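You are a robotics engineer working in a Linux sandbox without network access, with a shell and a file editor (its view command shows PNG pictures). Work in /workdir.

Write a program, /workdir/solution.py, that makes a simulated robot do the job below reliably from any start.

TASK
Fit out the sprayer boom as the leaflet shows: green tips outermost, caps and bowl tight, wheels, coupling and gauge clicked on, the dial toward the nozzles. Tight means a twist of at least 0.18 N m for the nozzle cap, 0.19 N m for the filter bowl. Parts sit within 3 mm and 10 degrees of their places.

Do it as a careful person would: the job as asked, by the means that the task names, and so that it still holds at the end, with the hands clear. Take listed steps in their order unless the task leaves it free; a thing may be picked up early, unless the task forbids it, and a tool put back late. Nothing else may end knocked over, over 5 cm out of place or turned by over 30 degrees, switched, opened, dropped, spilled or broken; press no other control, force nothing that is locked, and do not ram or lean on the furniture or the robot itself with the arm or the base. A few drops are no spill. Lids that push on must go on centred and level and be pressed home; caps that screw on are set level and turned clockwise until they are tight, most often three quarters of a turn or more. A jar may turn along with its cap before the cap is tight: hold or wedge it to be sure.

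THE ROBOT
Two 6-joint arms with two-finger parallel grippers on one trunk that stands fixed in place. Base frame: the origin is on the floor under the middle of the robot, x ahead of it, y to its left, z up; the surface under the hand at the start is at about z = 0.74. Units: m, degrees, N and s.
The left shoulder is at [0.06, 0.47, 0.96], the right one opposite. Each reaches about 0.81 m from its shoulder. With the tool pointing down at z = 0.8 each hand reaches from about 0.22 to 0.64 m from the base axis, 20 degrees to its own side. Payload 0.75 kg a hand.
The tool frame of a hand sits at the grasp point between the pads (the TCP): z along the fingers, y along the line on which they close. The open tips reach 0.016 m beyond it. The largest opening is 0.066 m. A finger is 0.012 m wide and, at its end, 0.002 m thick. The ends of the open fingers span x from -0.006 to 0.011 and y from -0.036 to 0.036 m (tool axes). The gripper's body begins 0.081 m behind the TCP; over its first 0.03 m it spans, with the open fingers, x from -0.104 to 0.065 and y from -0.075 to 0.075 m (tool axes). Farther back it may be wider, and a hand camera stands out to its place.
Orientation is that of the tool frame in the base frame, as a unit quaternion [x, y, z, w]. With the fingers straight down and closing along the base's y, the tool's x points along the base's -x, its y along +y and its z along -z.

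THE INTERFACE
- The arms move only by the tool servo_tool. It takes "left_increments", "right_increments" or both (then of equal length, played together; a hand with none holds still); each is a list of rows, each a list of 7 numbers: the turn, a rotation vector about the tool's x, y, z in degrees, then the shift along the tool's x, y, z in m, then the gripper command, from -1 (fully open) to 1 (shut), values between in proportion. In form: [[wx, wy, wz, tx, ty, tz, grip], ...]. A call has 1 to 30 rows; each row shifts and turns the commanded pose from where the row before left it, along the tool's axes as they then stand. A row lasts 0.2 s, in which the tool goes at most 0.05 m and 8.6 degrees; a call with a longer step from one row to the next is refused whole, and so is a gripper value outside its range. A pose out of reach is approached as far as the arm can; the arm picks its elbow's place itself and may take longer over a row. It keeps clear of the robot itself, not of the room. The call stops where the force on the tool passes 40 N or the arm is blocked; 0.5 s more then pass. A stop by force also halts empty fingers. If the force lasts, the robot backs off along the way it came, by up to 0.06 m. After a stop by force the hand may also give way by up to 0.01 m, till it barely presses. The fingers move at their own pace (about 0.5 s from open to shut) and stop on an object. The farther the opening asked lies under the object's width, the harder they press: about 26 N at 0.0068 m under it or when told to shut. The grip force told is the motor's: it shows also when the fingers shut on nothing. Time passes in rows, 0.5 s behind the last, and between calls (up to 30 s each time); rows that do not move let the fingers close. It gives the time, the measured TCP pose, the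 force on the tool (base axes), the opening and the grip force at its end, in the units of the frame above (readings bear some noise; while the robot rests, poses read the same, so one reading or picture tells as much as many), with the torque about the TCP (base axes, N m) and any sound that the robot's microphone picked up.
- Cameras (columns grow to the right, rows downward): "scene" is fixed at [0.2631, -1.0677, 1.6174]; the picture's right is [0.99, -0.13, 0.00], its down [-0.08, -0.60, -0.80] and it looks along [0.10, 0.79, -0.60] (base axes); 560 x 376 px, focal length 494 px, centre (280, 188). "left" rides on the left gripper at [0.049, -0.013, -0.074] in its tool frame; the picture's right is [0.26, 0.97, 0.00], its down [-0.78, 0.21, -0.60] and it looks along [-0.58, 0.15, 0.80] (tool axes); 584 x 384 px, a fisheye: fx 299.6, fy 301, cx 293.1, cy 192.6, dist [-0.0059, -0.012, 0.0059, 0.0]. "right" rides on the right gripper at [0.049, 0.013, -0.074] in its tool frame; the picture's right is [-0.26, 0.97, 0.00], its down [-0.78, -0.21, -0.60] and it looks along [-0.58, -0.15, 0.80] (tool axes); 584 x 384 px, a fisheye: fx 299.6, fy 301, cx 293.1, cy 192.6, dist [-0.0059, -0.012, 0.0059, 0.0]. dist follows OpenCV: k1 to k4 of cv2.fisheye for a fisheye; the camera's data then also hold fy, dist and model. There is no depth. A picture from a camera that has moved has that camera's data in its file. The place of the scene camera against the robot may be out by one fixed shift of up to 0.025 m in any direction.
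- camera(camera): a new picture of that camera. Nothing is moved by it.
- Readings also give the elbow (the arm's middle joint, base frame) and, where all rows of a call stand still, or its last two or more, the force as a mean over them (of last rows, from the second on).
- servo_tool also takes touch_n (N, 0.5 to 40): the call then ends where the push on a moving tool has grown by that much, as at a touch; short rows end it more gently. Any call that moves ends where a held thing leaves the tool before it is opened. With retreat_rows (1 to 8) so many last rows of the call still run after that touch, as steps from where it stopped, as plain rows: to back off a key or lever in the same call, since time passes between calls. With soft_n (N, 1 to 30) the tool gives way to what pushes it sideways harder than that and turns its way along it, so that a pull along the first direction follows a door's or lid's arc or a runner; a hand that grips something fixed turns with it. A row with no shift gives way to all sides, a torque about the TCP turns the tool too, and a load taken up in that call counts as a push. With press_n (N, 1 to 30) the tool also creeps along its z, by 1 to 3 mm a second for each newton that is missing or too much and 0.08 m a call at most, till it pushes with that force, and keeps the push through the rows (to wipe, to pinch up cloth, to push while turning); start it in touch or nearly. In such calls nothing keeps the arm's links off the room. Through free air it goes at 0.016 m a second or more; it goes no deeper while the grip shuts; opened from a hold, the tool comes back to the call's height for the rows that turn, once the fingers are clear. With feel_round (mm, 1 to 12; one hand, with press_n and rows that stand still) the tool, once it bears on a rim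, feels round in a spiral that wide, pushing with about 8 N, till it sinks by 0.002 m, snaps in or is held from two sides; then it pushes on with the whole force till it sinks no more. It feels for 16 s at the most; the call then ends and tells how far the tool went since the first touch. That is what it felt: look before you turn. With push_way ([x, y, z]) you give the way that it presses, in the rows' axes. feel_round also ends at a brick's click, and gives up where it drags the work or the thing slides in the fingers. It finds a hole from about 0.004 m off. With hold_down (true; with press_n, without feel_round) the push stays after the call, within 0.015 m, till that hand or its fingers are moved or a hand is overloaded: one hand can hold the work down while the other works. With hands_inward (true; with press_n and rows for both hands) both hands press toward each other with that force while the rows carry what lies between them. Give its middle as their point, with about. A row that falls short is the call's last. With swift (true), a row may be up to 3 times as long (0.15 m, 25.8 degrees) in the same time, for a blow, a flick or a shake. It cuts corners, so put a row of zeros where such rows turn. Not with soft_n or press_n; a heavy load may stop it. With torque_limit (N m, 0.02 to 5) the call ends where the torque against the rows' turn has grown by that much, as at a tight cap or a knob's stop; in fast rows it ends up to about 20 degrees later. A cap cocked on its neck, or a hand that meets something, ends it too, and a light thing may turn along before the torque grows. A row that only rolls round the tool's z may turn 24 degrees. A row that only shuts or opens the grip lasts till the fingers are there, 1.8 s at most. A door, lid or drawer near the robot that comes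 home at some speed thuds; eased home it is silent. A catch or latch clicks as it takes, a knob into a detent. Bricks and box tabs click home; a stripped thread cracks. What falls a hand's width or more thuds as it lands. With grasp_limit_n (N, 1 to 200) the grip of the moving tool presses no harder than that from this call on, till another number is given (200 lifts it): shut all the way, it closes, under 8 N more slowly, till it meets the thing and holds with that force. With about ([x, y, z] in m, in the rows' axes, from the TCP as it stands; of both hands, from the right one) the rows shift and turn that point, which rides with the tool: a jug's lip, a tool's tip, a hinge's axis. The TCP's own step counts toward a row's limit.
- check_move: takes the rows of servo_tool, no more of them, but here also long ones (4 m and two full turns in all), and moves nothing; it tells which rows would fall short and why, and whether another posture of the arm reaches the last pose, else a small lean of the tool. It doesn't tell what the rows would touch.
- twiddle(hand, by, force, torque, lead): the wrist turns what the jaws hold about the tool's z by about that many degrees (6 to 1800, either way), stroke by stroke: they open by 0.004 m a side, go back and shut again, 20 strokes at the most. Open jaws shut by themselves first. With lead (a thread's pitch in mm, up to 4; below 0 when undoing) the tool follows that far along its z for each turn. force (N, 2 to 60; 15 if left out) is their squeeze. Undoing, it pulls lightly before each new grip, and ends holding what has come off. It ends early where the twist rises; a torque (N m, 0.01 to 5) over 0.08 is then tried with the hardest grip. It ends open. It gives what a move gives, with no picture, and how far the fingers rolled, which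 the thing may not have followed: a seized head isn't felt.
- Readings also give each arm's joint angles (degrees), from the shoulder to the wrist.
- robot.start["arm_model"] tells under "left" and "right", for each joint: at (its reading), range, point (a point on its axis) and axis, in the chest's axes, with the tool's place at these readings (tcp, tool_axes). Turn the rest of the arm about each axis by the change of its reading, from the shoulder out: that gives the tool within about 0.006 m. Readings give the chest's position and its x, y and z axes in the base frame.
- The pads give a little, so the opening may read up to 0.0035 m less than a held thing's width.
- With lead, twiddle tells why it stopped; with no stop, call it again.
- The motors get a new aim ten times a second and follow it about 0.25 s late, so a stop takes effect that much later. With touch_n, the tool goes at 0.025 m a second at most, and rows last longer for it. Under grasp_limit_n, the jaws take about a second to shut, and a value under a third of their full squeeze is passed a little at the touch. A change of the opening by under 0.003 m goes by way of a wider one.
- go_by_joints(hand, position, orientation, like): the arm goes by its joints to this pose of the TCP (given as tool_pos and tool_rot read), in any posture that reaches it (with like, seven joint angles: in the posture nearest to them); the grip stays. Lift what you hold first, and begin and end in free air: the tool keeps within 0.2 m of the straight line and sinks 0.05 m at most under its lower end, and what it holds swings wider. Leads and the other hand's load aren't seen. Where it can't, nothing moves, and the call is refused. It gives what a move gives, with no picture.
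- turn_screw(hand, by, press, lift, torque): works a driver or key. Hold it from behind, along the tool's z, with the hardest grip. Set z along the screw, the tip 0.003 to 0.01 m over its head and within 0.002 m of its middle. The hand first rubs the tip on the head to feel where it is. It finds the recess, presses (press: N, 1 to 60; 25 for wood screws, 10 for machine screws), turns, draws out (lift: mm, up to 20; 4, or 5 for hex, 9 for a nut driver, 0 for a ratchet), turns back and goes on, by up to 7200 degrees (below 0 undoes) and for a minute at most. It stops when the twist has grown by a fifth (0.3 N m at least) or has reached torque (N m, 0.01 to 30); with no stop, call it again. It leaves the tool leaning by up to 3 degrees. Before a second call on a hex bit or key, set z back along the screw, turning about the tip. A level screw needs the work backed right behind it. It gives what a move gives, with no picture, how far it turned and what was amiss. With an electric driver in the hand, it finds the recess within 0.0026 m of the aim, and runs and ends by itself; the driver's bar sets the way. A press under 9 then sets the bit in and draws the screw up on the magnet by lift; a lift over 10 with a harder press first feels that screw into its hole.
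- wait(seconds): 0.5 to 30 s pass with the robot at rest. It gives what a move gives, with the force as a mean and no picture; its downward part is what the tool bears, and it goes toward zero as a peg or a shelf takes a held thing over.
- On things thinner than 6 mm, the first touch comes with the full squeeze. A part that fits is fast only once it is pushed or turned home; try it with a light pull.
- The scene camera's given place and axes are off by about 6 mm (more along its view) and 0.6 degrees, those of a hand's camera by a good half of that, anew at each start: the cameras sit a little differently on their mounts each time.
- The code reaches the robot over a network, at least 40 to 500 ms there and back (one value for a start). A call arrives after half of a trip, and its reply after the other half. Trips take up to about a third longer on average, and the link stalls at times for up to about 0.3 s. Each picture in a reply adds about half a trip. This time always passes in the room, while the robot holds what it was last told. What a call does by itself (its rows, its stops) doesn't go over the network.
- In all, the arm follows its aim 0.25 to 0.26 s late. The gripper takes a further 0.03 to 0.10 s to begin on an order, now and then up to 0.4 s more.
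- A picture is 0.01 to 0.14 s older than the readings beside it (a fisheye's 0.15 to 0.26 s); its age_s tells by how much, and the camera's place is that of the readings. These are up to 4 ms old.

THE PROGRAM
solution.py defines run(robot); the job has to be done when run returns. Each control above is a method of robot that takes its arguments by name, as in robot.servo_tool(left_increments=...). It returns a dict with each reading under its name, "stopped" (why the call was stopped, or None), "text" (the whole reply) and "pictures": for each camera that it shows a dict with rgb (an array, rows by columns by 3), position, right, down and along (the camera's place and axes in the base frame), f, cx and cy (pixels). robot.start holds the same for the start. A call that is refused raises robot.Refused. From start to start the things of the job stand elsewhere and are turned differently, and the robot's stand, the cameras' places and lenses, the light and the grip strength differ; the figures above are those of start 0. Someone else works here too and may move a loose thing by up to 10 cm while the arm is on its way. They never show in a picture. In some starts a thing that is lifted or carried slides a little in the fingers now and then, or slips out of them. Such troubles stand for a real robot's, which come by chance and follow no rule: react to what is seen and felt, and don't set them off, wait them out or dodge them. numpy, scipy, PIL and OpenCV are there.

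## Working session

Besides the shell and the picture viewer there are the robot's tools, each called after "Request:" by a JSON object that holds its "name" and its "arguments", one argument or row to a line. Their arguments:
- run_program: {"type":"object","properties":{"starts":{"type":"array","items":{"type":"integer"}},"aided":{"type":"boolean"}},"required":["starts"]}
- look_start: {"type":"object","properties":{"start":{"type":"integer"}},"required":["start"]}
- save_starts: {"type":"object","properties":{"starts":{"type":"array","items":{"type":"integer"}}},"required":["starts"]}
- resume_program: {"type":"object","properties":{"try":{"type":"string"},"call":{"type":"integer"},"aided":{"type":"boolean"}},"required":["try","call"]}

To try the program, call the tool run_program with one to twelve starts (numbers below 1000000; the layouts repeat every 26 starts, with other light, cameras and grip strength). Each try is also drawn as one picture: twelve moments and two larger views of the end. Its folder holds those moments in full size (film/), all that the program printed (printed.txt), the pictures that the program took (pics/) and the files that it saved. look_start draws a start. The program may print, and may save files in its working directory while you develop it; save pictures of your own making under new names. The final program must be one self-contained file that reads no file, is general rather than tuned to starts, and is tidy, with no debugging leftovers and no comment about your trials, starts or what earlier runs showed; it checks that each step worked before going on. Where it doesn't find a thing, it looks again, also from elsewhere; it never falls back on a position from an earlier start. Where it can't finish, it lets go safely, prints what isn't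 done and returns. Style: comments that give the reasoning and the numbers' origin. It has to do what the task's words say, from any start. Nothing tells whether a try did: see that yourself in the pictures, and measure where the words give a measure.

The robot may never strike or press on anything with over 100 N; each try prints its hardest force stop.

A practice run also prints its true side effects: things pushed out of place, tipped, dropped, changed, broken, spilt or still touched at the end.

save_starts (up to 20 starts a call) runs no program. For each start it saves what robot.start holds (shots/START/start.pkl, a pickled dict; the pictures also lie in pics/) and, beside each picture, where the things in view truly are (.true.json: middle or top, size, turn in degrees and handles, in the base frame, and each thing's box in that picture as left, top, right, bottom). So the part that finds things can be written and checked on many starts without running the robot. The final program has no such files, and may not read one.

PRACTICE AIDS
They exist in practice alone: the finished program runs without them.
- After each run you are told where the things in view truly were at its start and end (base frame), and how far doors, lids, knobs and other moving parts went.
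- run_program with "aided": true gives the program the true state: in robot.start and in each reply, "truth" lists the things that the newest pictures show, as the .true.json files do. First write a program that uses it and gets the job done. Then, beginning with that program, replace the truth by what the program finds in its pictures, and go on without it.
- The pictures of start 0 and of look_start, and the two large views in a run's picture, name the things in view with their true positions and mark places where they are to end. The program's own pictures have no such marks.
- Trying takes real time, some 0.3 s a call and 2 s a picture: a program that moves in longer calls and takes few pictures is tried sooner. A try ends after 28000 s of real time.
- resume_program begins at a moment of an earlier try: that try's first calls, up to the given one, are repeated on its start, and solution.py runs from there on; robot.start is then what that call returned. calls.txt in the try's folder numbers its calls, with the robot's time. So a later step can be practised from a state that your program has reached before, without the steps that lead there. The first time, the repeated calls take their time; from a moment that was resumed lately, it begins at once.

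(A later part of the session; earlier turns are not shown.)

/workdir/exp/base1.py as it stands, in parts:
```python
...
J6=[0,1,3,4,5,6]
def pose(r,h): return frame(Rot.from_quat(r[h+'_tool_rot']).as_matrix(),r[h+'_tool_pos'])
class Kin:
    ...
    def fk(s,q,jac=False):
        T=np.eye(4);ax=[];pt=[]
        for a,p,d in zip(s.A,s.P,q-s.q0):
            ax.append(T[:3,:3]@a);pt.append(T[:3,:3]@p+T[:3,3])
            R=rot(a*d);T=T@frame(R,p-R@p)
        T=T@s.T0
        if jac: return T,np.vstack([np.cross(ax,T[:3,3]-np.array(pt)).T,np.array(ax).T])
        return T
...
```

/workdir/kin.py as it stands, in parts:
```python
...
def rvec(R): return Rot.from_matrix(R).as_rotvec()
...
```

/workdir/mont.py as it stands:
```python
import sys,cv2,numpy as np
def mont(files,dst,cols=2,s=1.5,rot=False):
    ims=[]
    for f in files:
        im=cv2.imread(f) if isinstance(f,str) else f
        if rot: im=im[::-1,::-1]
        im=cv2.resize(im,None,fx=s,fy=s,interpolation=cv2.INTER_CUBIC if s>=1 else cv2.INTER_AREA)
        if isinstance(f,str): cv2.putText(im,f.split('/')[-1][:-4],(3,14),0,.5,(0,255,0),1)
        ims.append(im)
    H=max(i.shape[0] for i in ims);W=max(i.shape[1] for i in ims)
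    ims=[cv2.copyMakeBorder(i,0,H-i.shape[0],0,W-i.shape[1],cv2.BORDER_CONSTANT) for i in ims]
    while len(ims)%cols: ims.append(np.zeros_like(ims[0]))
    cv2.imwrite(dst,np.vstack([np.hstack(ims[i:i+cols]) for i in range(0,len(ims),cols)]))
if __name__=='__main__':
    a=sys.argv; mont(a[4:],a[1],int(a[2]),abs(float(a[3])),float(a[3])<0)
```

Request:
{"name": "run_program", "arguments": {
  "starts": [0,3],
  "aided": true
}}

```text
start 0: the program ran to its end; ended at 205 s after 111 calls; force stops 0; side effects: none; picture: runs/006_start0/film.png
truly, at the start (base frame, m): nozzle strainer middle [0.371, 0.285, 0.754], turned -33.0 degrees; green spray tip middle [0.279, 0.227, 0.751], turned 127.0 degrees; nozzle strainer middle [0.287, 0.437, 0.754], turned -31.0 degrees; red spray tip middle [0.604, 0.317, 0.751], turned -126.0 degrees; nozzle strainer middle [0.377, 0.543, 0.754], turned -88.0 degrees; red spray tip middle [0.475, 0.162, 0.761], turned 149.0 degrees; nozzle strainer middle [0.335, 0.153, 0.754], turned 78.0 degrees; green spray tip middle [0.548, 0.52, 0.751], turned 162.0 degrees; filter screen middle [0.338, -0.248, 0.766], turned 43.0 degrees; nozzle cap middle [0.351, 0.348, 0.749], turned 94.0 degrees; nozzle cap middle [0.594, 0.387, 0.749], turned 84.0 degrees; nozzle cap middle [0.289, -0.008, 0.749], turned -55.0 degrees; nozzle cap middle [0.584, 0.208, 0.749], turned 159.0 degrees; filter bowl middle [0.363, 0.035, 0.77], turned -50.0 degrees; valve wheel middle [0.56, -0.237, 0.75], turned -8.0 degrees; valve wheel middle [0.392, -0.446, 0.75], turned -69.0 degrees
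truly, at the end (base frame, m): nozzle strainer middle [0.371, 0.285, 0.754], turned -33.0 degrees; green spray tip middle [0.279, 0.227, 0.751], turned 127.0 degrees; nozzle strainer middle [0.287, 0.437, 0.754], turned -31.0 degrees; red spray tip middle [0.604, 0.317, 0.751], turned -126.0 degrees; nozzle strainer middle [0.377, 0.543, 0.754], turned -88.0 degrees; nozzle strainer middle [0.335, 0.153, 0.754], turned 78.0 degrees; filter screen middle [0.338, -0.248, 0.766], turned 43.0 degrees; nozzle cap middle [0.351, 0.348, 0.749], turned 94.0 degrees; nozzle cap middle [0.594, 0.387, 0.749], turned 84.0 degrees; nozzle cap middle [0.289, -0.008, 0.749], turned -55.0 degrees; nozzle cap middle [0.584, 0.208, 0.749], turned 159.0 degrees; filter bowl middle [0.363, 0.035, 0.77], turned -50.0 degrees; valve wheel middle [0.56, -0.237, 0.75], turned -8.0 degrees; valve wheel middle [0.392, -0.446, 0.75], turned -69.0 degrees; pressure gauge middle [0.384, -0.376, 0.778], turned 28.0 degrees; gauge block middle [0.535, -0.34, 0.75], turned -90.0 degrees

start 3: the program ran to its end; ended at 175 s after 181 calls; force stops 1, the hardest at 41 N; side effects: none; picture: runs/006_start3/film.png
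truly, at the start (base frame, m): nozzle strainer middle [0.29, -0.057, 0.754], turned 45.0 degrees; green spray tip middle [0.402, -0.02, 0.761], turned 106.0 degrees; nozzle strainer middle [0.618, 0.086, 0.754], turned 8.0 degrees; red spray tip middle [0.652, -0.136, 0.751], turned -75.0 degrees; nozzle strainer middle [0.345, 0.114, 0.754], turned 107.0 degrees; red spray tip middle [0.398, 0.245, 0.751], turned 80.0 degrees; nozzle strainer middle [0.372, -0.11, 0.754], turned -74.0 degrees; green spray tip middle [0.282, 0.176, 0.751], turned 18.0 degrees; filter screen middle [0.603, -0.388, 0.766], turned -69.0 degrees; nozzle cap middle [0.362, 0.325, 0.749], turned -60.0 degrees; nozzle cap middle [0.303, -0.114, 0.749], turned 63.0 degrees; nozzle cap middle [0.62, 0.014, 0.749], turned 139.0 degrees; nozzle cap middle [0.593, -0.119, 0.749], turned 27.0 degrees; filter bowl middle [0.454, -0.631, 0.77], turned 6.0 degrees; valve wheel middle [0.43, -0.53, 0.75], turned -61.0 degrees; valve wheel middle [0.374, -0.241, 0.75], turned 66.0 degrees
truly, at the end (base frame, m): nozzle strainer middle [0.29, -0.057, 0.754], turned 45.0 degrees; green spray tip middle [0.402, -0.02, 0.761], turned 106.0 degrees; nozzle strainer middle [0.618, 0.086, 0.754], turned 8.0 degrees; red spray tip middle [0.652, -0.136, 0.751], turned -75.0 degrees; nozzle strainer middle [0.345, 0.114, 0.754], turned 107.0 degrees; red spray tip middle [0.398, 0.245, 0.751], turned 80.0 degrees; nozzle strainer middle [0.372, -0.11, 0.754], turned -74.0 degrees; green spray tip middle [0.282, 0.176, 0.751], turned 18.0 degrees; filter screen middle [0.603, -0.388, 0.766], turned -69.0 degrees; nozzle cap middle [0.362, 0.325, 0.749], turned -60.0 degrees; nozzle cap middle [0.303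, -0.114, 0.749], turned 63.0 degrees; nozzle cap middle [0.62, 0.014, 0.749], turned 139.0 degrees; nozzle cap middle [0.593, -0.119, 0.749], turned 27.0 degrees; filter bowl middle [0.454, -0.631, 0.77], turned 6.0 degrees; valve wheel middle [0.43, -0.53, 0.75], turned -61.0 degrees; valve wheel middle [0.374, -0.241, 0.75], turned 66.0 degrees
stopped stopped in row 3 (right hand): the force on the tool passed its limit at 41 N (the readings are from after the stop); the commanded pose is now the measured one
time_s: 166.6
left_tool_pos: [0.3487, 0.4495, 0.9948]
left_tool_rot: [0.035, 0.999, -0.011, -0.002]
left_contact_force: [1.1, 0.3, 0.4]
left_wrist_torque: [0.0, 0.04, 0.02]
left_width: 0.066
left_grip None
time_s: 173.2
left_tool_pos: [0.3486, 0.4495, 0.9948]
left_tool_rot: [0.035, 0.999, -0.011, -0.002]
left_contact_force: [0.8, -0.7, 0.1]
left_mean force: [0.78, -0.06, 0.1]
left_wrist_torque: [-0.03,  None ['left_mean force', 'right_mean force', "right joints allow a turn about the tool's z of", 'stops so far']
```

```bash
cd /workdir; cat > a4.py <<'E'
from kin import *
log=pickle.load(open('runs/006_start3/log.pkl','rb'))
ID=[x for x in log if x[0]=='id']; q0=ID[-1][2]
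for j in range(6):
    print('j',j); X=[x for x in ID if x[1]==j]
    print(' cmd ',' '.join('%5.2f'%np.degrees(x[2]-q0)[j] for x in X))
    for k in ([j] if j not in(1,2) else [1,2,4]): print(' got',k,' '.join('%5.2f'%np.degrees(x[3]-q0)[k] for x in X))
print([np.degrees(x[3]-q0).round(2) for x in ID if x[1]==9])
for i,x in enumerate(log):
    if x[0]=='press':
        r=log[i-1][3]; print(x[1],x[2][:3,3],x[3][:3,3],np.degrees(rvec(x[3][:3,:3]@x[2][:3,:3].T)).round(1),r['right_contact_force'],r['time_s'],r['stopped'] is not None, [l for l in r['text'].split('\n') if not l.startswith(('left','right','chest','time'))])
import cv2
from mont import mont
log=pickle.load(open('runs/006_start0/log.pkl','rb'))
pos=dict(strainer=[.377,.543,.754],green=[.548,.52,.751],red=[.604,.317,.751],cap=[.351,.348,.75],bowl=[.363,.035,.775],screen=[.338,-.248,.77],coupling=[.395,-.23,.766],wheel=[.56,-.237,.751],gauge=[.384,-.376,.786])
ims=[]
for n,h,k,p in log:
    if n=='pic' and k!='green':
        x=np.array([p['right'],p['down'],p['along']])@(pos[k]-p['position']); r=np.hypot(*x[:2]); u=x[:2]/r*np.arctan2(r,x[2])*300+[293,192]
        s=200 if k in('bowl','gauge') else 140 if k in('screen','coupling','cap') else 100
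        im=cv2.getRectSubPix(p['rgb'],(s,s),tuple(u))[::-1,::-1,::-1]; ims.append(cv2.resize(im,(240,240),interpolation=cv2.INTER_CUBIC))
mont([ims[i*5+j] for j in range(5) for i in range(8)],'v/a.png',8,1)
E
python3 a4.py
```

```text
j 0
 cmd   0.15  0.30  0.45  0.60  0.75  0.90  0.75  0.60  0.45  0.30  0.15  0.00 -0.15 -0.30 -0.45 -0.60 -0.75 -0.90 -0.75 -0.60 -0.45 -0.30 -0.15  0.00
 got 0 -0.16 -0.15  0.05  0.23  0.30  0.47  0.62  0.60  0.58  0.54  0.42  0.30  0.06 -0.03 -0.12 -0.34 -0.48 -0.58 -0.68 -0.66 -0.66 -0.65 -0.56 -0.39
j 1
 cmd   0.25  0.50  0.75  1.00  1.25  1.50  1.25  1.00  0.75  0.50  0.25  0.00 -0.25 -0.50 -0.75 -1.00 -1.25 -1.50 -1.25 -1.00 -0.75 -0.50 -0.25  0.00
 got 1  0.64  0.50  0.35  0.51  0.67  0.50  0.64  0.58  0.64  0.51  0.57  0.45  0.73  0.56  0.55  0.56  0.13  0.01 -0.09 -0.11 -0.01 -0.25 -0.31 -0.15
 got 2 -0.33 -0.01  0.25 -0.04 -0.05  1.00  0.90  0.73  0.33  0.40 -0.54 -0.16 -0.42  0.23  0.01 -0.83 -0.43 -0.75 -0.25 -0.34 -0.28  0.38  0.47  0.19
 got 4 -0.03  0.16 -0.22 -0.08 -0.09 -0.86 -0.49 -0.01 -0.28  0.04  0.81  0.08  0.12 -0.25  0.12  0.81  0.07  0.26 -0.25  0.37 -0.04 -0.46 -0.18  0.03
j 2
 cmd   0.25  0.50  0.75  1.00  1.25  1.50  1.25  1.00  0.75  0.50  0.25  0.00 -0.25 -0.50 -0.75 -1.00 -1.25 -1.50 -1.25 -1.00 -0.75 -0.50 -0.25  0.00
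 got 1 -0.17 -0.15 -0.10  0.01 -0.02  0.04 -0.09 -0.14 -0.11  0.04 -0.11  0.03  0.07  0.12 -0.03  0.00 -0.10  0.02  0.01  0.02  0.13  0.03 -0.11 -0.05
 got 2  0.71  1.33  1.36  1.18  1.11  1.02  1.32  1.40  1.27  0.32  0.24  0.02 -0.53 -0.91 -0.67 -0.74 -0.54 -0.85 -0.15 -0.45 -0.67 -0.52 -0.05 -0.10
 got 4 -0.57 -0.59 -0.41  0.17  0.01  0.09  0.28  0.14  0.04  0.48  0.34  0.17  0.53  0.61  0.15  0.30 -0.12 -0.59 -1.07 -0.05 -0.21 -0.05 -0.48 -0.38
j 3
 cmd   0.25  0.50  0.75  1.00  1.25  1.50  1.25  1.00  0.75  0.50  0.25  0.00 -0.25 -0.50 -0.75 -1.00 -1.25 -1.50 -1.25 -1.00 -0.75 -0.50 -0.25  0.00
 got 3  0.52  0.83  0.93  1.04  1.29  1.64  1.64  1.60  1.29  1.29  0.99  0.27  0.35  0.20 -0.06 -0.21 -0.66 -0.71 -0.71 -0.71 -0.45 -0.30 -0.05  0.26
j 4
 cmd   0.25  0.50  0.75  1.00  1.25  1.50  1.25  1.00  0.75  0.50  0.25  0.00 -0.25 -0.50 -0.75 -1.00 -1.25 -1.50 -1.25 -1.00 -0.75 -0.50 -0.25  0.00
 got 4  0.13  0.10  0.59  0.55  1.61  1.65  1.43  1.04  0.77  0.79  0.03  0.03  0.48  0.27 -0.78 -0.77 -0.66 -0.91 -0.91 -1.19 -0.04 -0.32  0.20  0.29
j 5
 cmd   0.25  0.50  0.75  1.00  1.25  1.50  1.25  1.00  0.75  0.50  0.25  0.00 -0.25 -0.50 -0.75 -1.00 -1.25 -1.50 -1.25 -1.00 -0.75 -0.50 -0.25  0.00
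 got 5  0.16  0.24  0.40  0.40  0.66  1.25  1.27  1.02  1.02  0.77  0.39  0.14 -0.22 -0.51 -0.52 -0.90 -0.91 -1.31 -1.38 -1.38 -1.12 -0.86 -0.71 -0.36
[array([-0.05,  0.52, -0.35,  0.39,  0.16, -0.36]), array([-0.07,  0.33, -0.01,  0.45, -0.14, -0.39]), array([-0.07,  0.33, -0.03,  0.45, -0.12, -0.39]), array([-0.07,  0.33, -0.04,  0.45, -0.11, -0.39])]
0 [ 0.58 -0.28  0.79] [ 0.5837 -0.2805  0.7925] [-0.1 -0.1 -0.4] [-0.8, -0.2, 0.9] 145.0 False []
0 [ 0.58 -0.28  0.77] [ 0.5826 -0.2806  0.772 ] [-0.1 -0.  -0.3] [-3.0, -1.7, 1.4] 146.4 False []
0 [ 0.58 -0.28  0.76] [ 0.583  -0.2806  0.7629] [-0.  -0.  -0.3] [-3.0, -1.1, 2.2] 147.6 False []
0 [ 0.58  -0.28   0.755] [ 0.5834 -0.2802  0.7594] [ 0.  -0.2 -0.3] [-1.4, -0.2, 1.1] 148.6 False []
0 [ 0.58 -0.28  0.75] [ 0.5833 -0.2805  0.7558] [ 0.  -0.2 -0.3] [-2.2, -0.2, 4.7] 149.4 False []
0 [ 0.58  -0.28   0.745] [ 0.5834 -0.2806  0.7556] [ 0.  -0.2 -0.3] [-6.0, -1.8, 9.6] 150.5 False []
0 [ 0.58 -0.28  0.74] [ 0.5835 -0.2806  0.7554] [ 0.  -0.2 -0.3] [-10.1, -4.7, 15.7] 151.3 False []
0 [ 0.58 -0.28  0.73] [ 0.5838 -0.2805  0.7549] [ 0.  -0.2 -0.3] [-23.5, -8.7, 28.0] 152.7 False []
0 [ 0.58 -0.28  0.72] [ 0.5866 -0.2845  0.756 ] [-0.1 -0.6 -0.6] [1.5, 0.5, 0.5] 154.0 True ['stops so far: 1, the hardest at 41 N', 'stopped in row 3 (right hand): the force on the tool passed its limit at 41 N (the readings are from after the stop); the commanded pose is now the measured one']
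0 [ 0.58 -0.28  0.71] [ 0.5874 -0.2833  0.7556] [ 0.1 -0.8 -0.5] [-3.5, -2.1, 8.1] 155.1 False ['stops so far: 1, the hardest at 41 N']
0 [ 0.58 -0.28  0.72] [ 0.5873 -0.2833  0.7558] [ 0.1 -0.8 -0.5] [1.2, -0.1, 1.7] 156.5 False ['stops so far: 1, the hardest at 41 N']
0 [ 0.58 -0.28  0.73] [ 0.5831 -0.2848  0.7563] [-0.3  0.3 -0.5] [2.2, 0.2, -2.0] 157.5 False ['stops so far: 1, the hardest at 41 N']
0 [ 0.58 -0.28  0.74] [ 0.5824 -0.2845  0.7636] [-0.3  0.5 -0.5] [5.3, 1.2, -3.2] 158.5 False ['stops so far: 1, the hardest at 41 N']
0 [ 0.58 -0.28  0.75] [ 0.5817 -0.2848  0.7735] [-0.5  0.7 -0.5] [3.7, 0.8, -2.9] 159.7 False ['stops so far: 1, the hardest at 41 N']
0 [ 0.58 -0.28  0.76] [ 0.5802 -0.2851  0.7813] [-0.5  1.  -0.5] [-0.4, 0.0, -2.0] 160.7 False ['stops so far: 1, the hardest at 41 N']
0 [ 0.58 -0.28  0.77] [ 0.5804 -0.2852  0.791 ] [-0.5  1.1 -0.5] [0.8, -0.4, -2.9] 161.7 False ['stops so far: 1, the hardest at 41 N']
0 [ 0.58 -0.28  0.79] [ 0.58   -0.2851  0.8123] [-0.5  1.  -0.5] [-0.4, -0.3, -3.0] 162.7 False ['stops so far: 1, the hardest at 41 N']
1 [ 0.58 -0.28  0.73] [ 0.5877 -0.2818  0.772 ] [ 0.2 -1.4 -0.4] [0.8, 0.0, 0.6] 166.6 False ['stops so far: 1, the hardest at 41 N']
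2 [ 0.58 -0.28  0.75] [ 0.5811 -0.284   0.7734] [-0.5  0.6 -0.4] [3.4, 1.6, -2.2] 167.4 False ['stops so far: 1, the hardest at 41 N']
2 [ 0.58  -0.28   0.735] [ 0.5858 -0.2823  0.7738] [ 0.  -0.7 -0.4] [1.9, 0.5, 0.2] 168.6 False ['stops so far: 1, the hardest at 41 N']
3 [ 0.58  -0.28   0.735] [ 0.5866 -0.282   0.7555] [ 0.2 -0.9 -0.4] [-8.1, -3.8, 11.7] 173.2 False ['stops so far: 1, the hardest at 41 N']
4 [ 0.58  -0.28   0.735] [ 0.5866 -0.282   0.7555] [ 0.2 -0.9 -0.4] [-8.7, -3.2, 11.5] 174.0 False ['stops so far: 1, the hardest at 41 N']
5 [ 0.58  -0.28   0.765] [ 0.582  -0.2834  0.7628] [-0.3  0.2 -0.4] [8.6, 1.6, -2.9] 174.8 False ['stops so far: 1, the hardest at 41 N']
```

View /workdir/v/a.png

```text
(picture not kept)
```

```bash
cd /workdir
cat > a4.py <<'E'
from kin import *
log=pickle.load(open('runs/006_start3/log.pkl','rb'))
q0=[x for x in log if x[0]=='id'][-1][2]
K=Kin(pickle.load(open('shots/3/start.pkl','rb')),'left'); T0=K.fk(q0); print(np.degrees(q0))
for i,x in enumerate(log):
    if x[0]=='id' and x[1] in (1,2,4):
        r=log[i-1][3]; q=np.array(r['left_joint angles'])[J6]
        f=lambda T:((T-T0)[:3,3]@T0[:3,:3]*1000)[[0,2]].round(1)
        print(x[1],'%5.2f'%np.degrees(x[2]-q0)[x[1]],(q-np.degrees(q0))[[1,2,4]].round(1),f(K.fk(x[2])),f(pose(r,'left')),r['left_contact_force'][2])
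E
python3 a4.py | pr -2 -t -w 150
```

```text
[47.8638 49.4205 42.5185  0.0017 88.1072 -0.0424]			   2 -0.25 [-0.	 -0.4  0.5] [-0.9 -1.3] [-0.  -2.1] -1.5
1  0.25 [ 0.5 -0.  -0.3] [0.3 2.5] [-0.6  4.6] 1.8			   2 -0.50 [ 0.1 -0.8  0.5] [-1.8 -2.6] [-1.1 -3.6] 0.0
1  0.50 [ 0.5 -0.   0.1] [0.5 4.9] [1.	4.8] 0.1			   2 -0.75 [ 0.1 -0.8  0.3] [-2.7 -3.9] [-1.9 -3.8] 0.6
1  0.75 [ 0.5 -0.  -0. ] [0.8 7.4] [0.5 4.8] 0.6			   2 -1.00 [ 0.1 -0.8  0.4] [-3.6 -5.3] [-1.6 -3.9] -2.4
1  1.00 [ 0.5 -0.  -0.1] [1.1 9.9] [0.1 4.8] 2.1			   2 -1.25 [ 0.1 -0.8  0.1] [-4.5 -6.6] [-2.5 -3.8] 0.4
1  1.25 [ 0.6  0.1 -0.2] [ 1.4 12.3] [0.3 6.4] 0.9			   2 -1.50 [ 0.1 -0.9 -0.5] [-5.4 -7.9] [-5.1 -4.3] 1.3
1  1.50 [ 0.7  0.8 -0.7] [ 1.8 14.8] [ 1.3 10.2] 1.7			   2 -1.25 [ 0.1 -0.2 -1. ] [-4.5 -6.6] [-4.3 -0.7] -0.2
1  1.25 [ 0.7  0.9 -0.5] [ 1.4 12.3] [ 2.4 11. ] 0.1			   2 -1.00 [-0.	 -0.5 -0. ] [-3.6 -5.3] [-1.8 -2.2] -1.2
1  1.00 [ 0.7  0.7 -0. ] [1.1 9.9] [3.4 9.5] -1.0			   2 -0.75 [ 0.1 -0.5 -0.3] [-2.7 -3.9] [-3.  -2.2] 0.3
1  0.75 [ 0.7  0.3 -0.2] [0.8 7.4] [1. 8.] 0.6				   2 -0.50 [ 0.1 -0.5 -0.1] [-1.8 -2.6] [-2.  -2.4] 0.6
1  0.50 [0.7 0.1 0.3] [0.5 4.9] [2.2 7.1] -1.6				   2 -0.25 [ 0.1 -0.3 -0.3] [-0.9 -1.3] [-2.  -1.4] 0.9
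1  0.25 [ 0.7 -0.7  0.9] [0.3 2.5] [1.5 2.8] -1.7			   2  0.00 [ 0.1 -0.3 -0.3] [0. 0.] [-1.8 -1.1] 1.5
1  0.00 [ 0.7 -0.6  0.4] [0. 0.] [0.2 3.6] 0.4				   4  0.25 [ 0.5 -0.5  0.2] [ 0.9 -0. ] [-0.6  1.7] 1.4
1 -0.25 [ 0.7 -0.3 -0. ] [-0.3 -2.5] [-0.3  5. ] 0.4			   4  0.50 [ 0.5 -0.3  0.1] [ 1.7 -0. ] [-0.   2.8] 1.0
1 -0.50 [ 0.7 -0.  -0. ] [-0.5 -4.9] [0.6 6.7] -1.1			   4  0.75 [ 0.5 -0.2  0.8] [ 2.6 -0. ] [2.4 2.9] -0.7
1 -0.75 [ 0.7 -0.1  0.2] [-0.7 -7.4] [1.1 5.5] -0.4			   4  1.00 [0.5 0.1 0.5] [ 3.5 -0. ] [2.6 4.7] -0.1
1 -1.00 [ 0.6 -0.8  0.8] [-1.  -9.9] [0.4 1.2] -2.4			   4  1.25 [ 0.4 -0.3  1.7] [ 4.4 -0. ] [5.2 2.5] -0.9
1 -1.25 [ 0.3 -0.7  0.3] [ -1.2 -12.4] [-1.2 -1. ] -0.1			   4  1.50 [ 0.4 -0.3  1.7] [ 5.2 -0.1] [5.1 2.4] -1.7
1 -1.50 [-0.  -0.7  0.2] [ -1.4 -14.8] [-1.8 -3.9] 0.1			   4  1.25 [ 0.4 -0.3  1.7] [ 4.4 -0. ] [5.1 2.4] 0.0
1 -1.25 [-0.1 -0.2 -0.3] [ -1.2 -12.4] [-1.9 -2.2] -0.1			   4  1.00 [ 0.5 -0.4  1. ] [ 3.5 -0. ] [2.7 2.2] 1.0
1 -1.00 [-0.1 -0.3  0.4] [-1.  -9.9] [-0.1 -2.9] -0.7			   4  0.75 [ 0.5 -0.3  1. ] [ 2.6 -0. ] [2.5 2.3] 0.0
1 -0.75 [-0.1 -0.1 -0.2] [-0.7 -7.4] [-1.2 -1.6] 0.8			   4  0.50 [ 0.5 -0.3  1. ] [ 1.7 -0. ] [2.5 2.2] -0.5
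1 -0.50 [-0.1  0.2 -0.3] [-0.5 -4.9] [-0.5 -0.5] -0.4			   4  0.25 [ 0.5 -0.1 -0. ] [ 0.9 -0. ] [-0.2  3.5] 1.2
1 -0.25 [-0.1  0.2 -0. ] [-0.3 -2.5] [ 0.8 -0.6] -0.9			   4  0.00 [ 0.5 -0.1  0.1] [0. 0.] [0.4 3.6] -1.8
1  0.00 [-0.1  0.1  0.1] [0. 0.] [ 0.7 -0.5] -0.8			   4 -0.25 [ 0.4 -0.3  0.3] [-0.9 -0. ] [0.6 2.6] -2.6
2  0.25 [-0.1  0.6 -0.4] [0.9 1.3] [0.4 2. ] 1.4			   4 -0.50 [ 0.5 -0.4  0.3] [-1.7 -0. ] [0.2 2. ] -1.9
2  0.50 [-0.1  1.3 -0.6] [1.8 2.6] [2.7 5.4] 0.8			   4 -0.75 [ 0.5 -0.7 -0.6] [-2.6 -0. ] [-4.2  0.6] 1.3
2  0.75 [-0.1  1.4 -0.5] [2.8 3.9] [3.5 6.1] -1.3			   4 -1.00 [ 0.5 -0.7 -0.7] [-3.5 -0. ] [-4.3  0.7] 0.7
2  1.00 [-0.1  1.5 -0. ] [3.7 5.2] [5.	6.2] -1.1			   4 -1.25 [ 0.5 -0.6 -0.6] [-4.4 -0. ] [-4.   0.8] -1.2
2  1.25 [-0.1  1.3 -0.1] [4.7 6.5] [4.1 5.6] 0.4			   4 -1.50 [ 0.5 -0.7 -0.8] [-5.2 -0.1] [-4.9  0.7] -1.5
2  1.50 [-0.1  1.3 -0.1] [5.6 7.8] [4.1 5.7] 1.1			   4 -1.25 [ 0.5 -0.7 -0.8] [-4.4 -0. ] [-4.9  0.7] -0.5
2  1.25 [-0.1  1.3  0.3] [4.7 6.5] [5.8 6. ] -1.0			   4 -1.00 [ 0.5 -0.6 -1.1] [-3.5 -0. ] [-5.1  1.5] 1.1
2  1.00 [-0.1  1.3  0.2] [3.7 5.2] [5.6 5.9] -0.6			   4 -0.75 [ 0.5 -0.8 -0.1] [-2.6 -0. ] [-3.  -0.1] -1.4
2  0.75 [-0.   1.2  0.1] [2.8 3.9] [4.7 5.5] -0.3			   4 -0.50 [ 0.5 -0.9 -0.3] [-1.7 -0. ] [-3.6  0. ] 0.5
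2  0.50 [-0.   0.5  0.3] [1.8 2.6] [2.9 2. ] -0.3			   4 -0.25 [ 0.5 -0.9  0.2] [-0.9 -0. ] [-2.1 -0.1] -0.6
2  0.25 [-0.  -0.   0.5] [0.9 1.3] [2.	0.2] -0.8			   4  0.00 [ 0.5 -0.9  0.6] [0. 0.] [-0.8  0. ] -0.1
2  0.00 [-0.  -0.   0.1] [0. 0.] [0.7 0.4] 1.2
```

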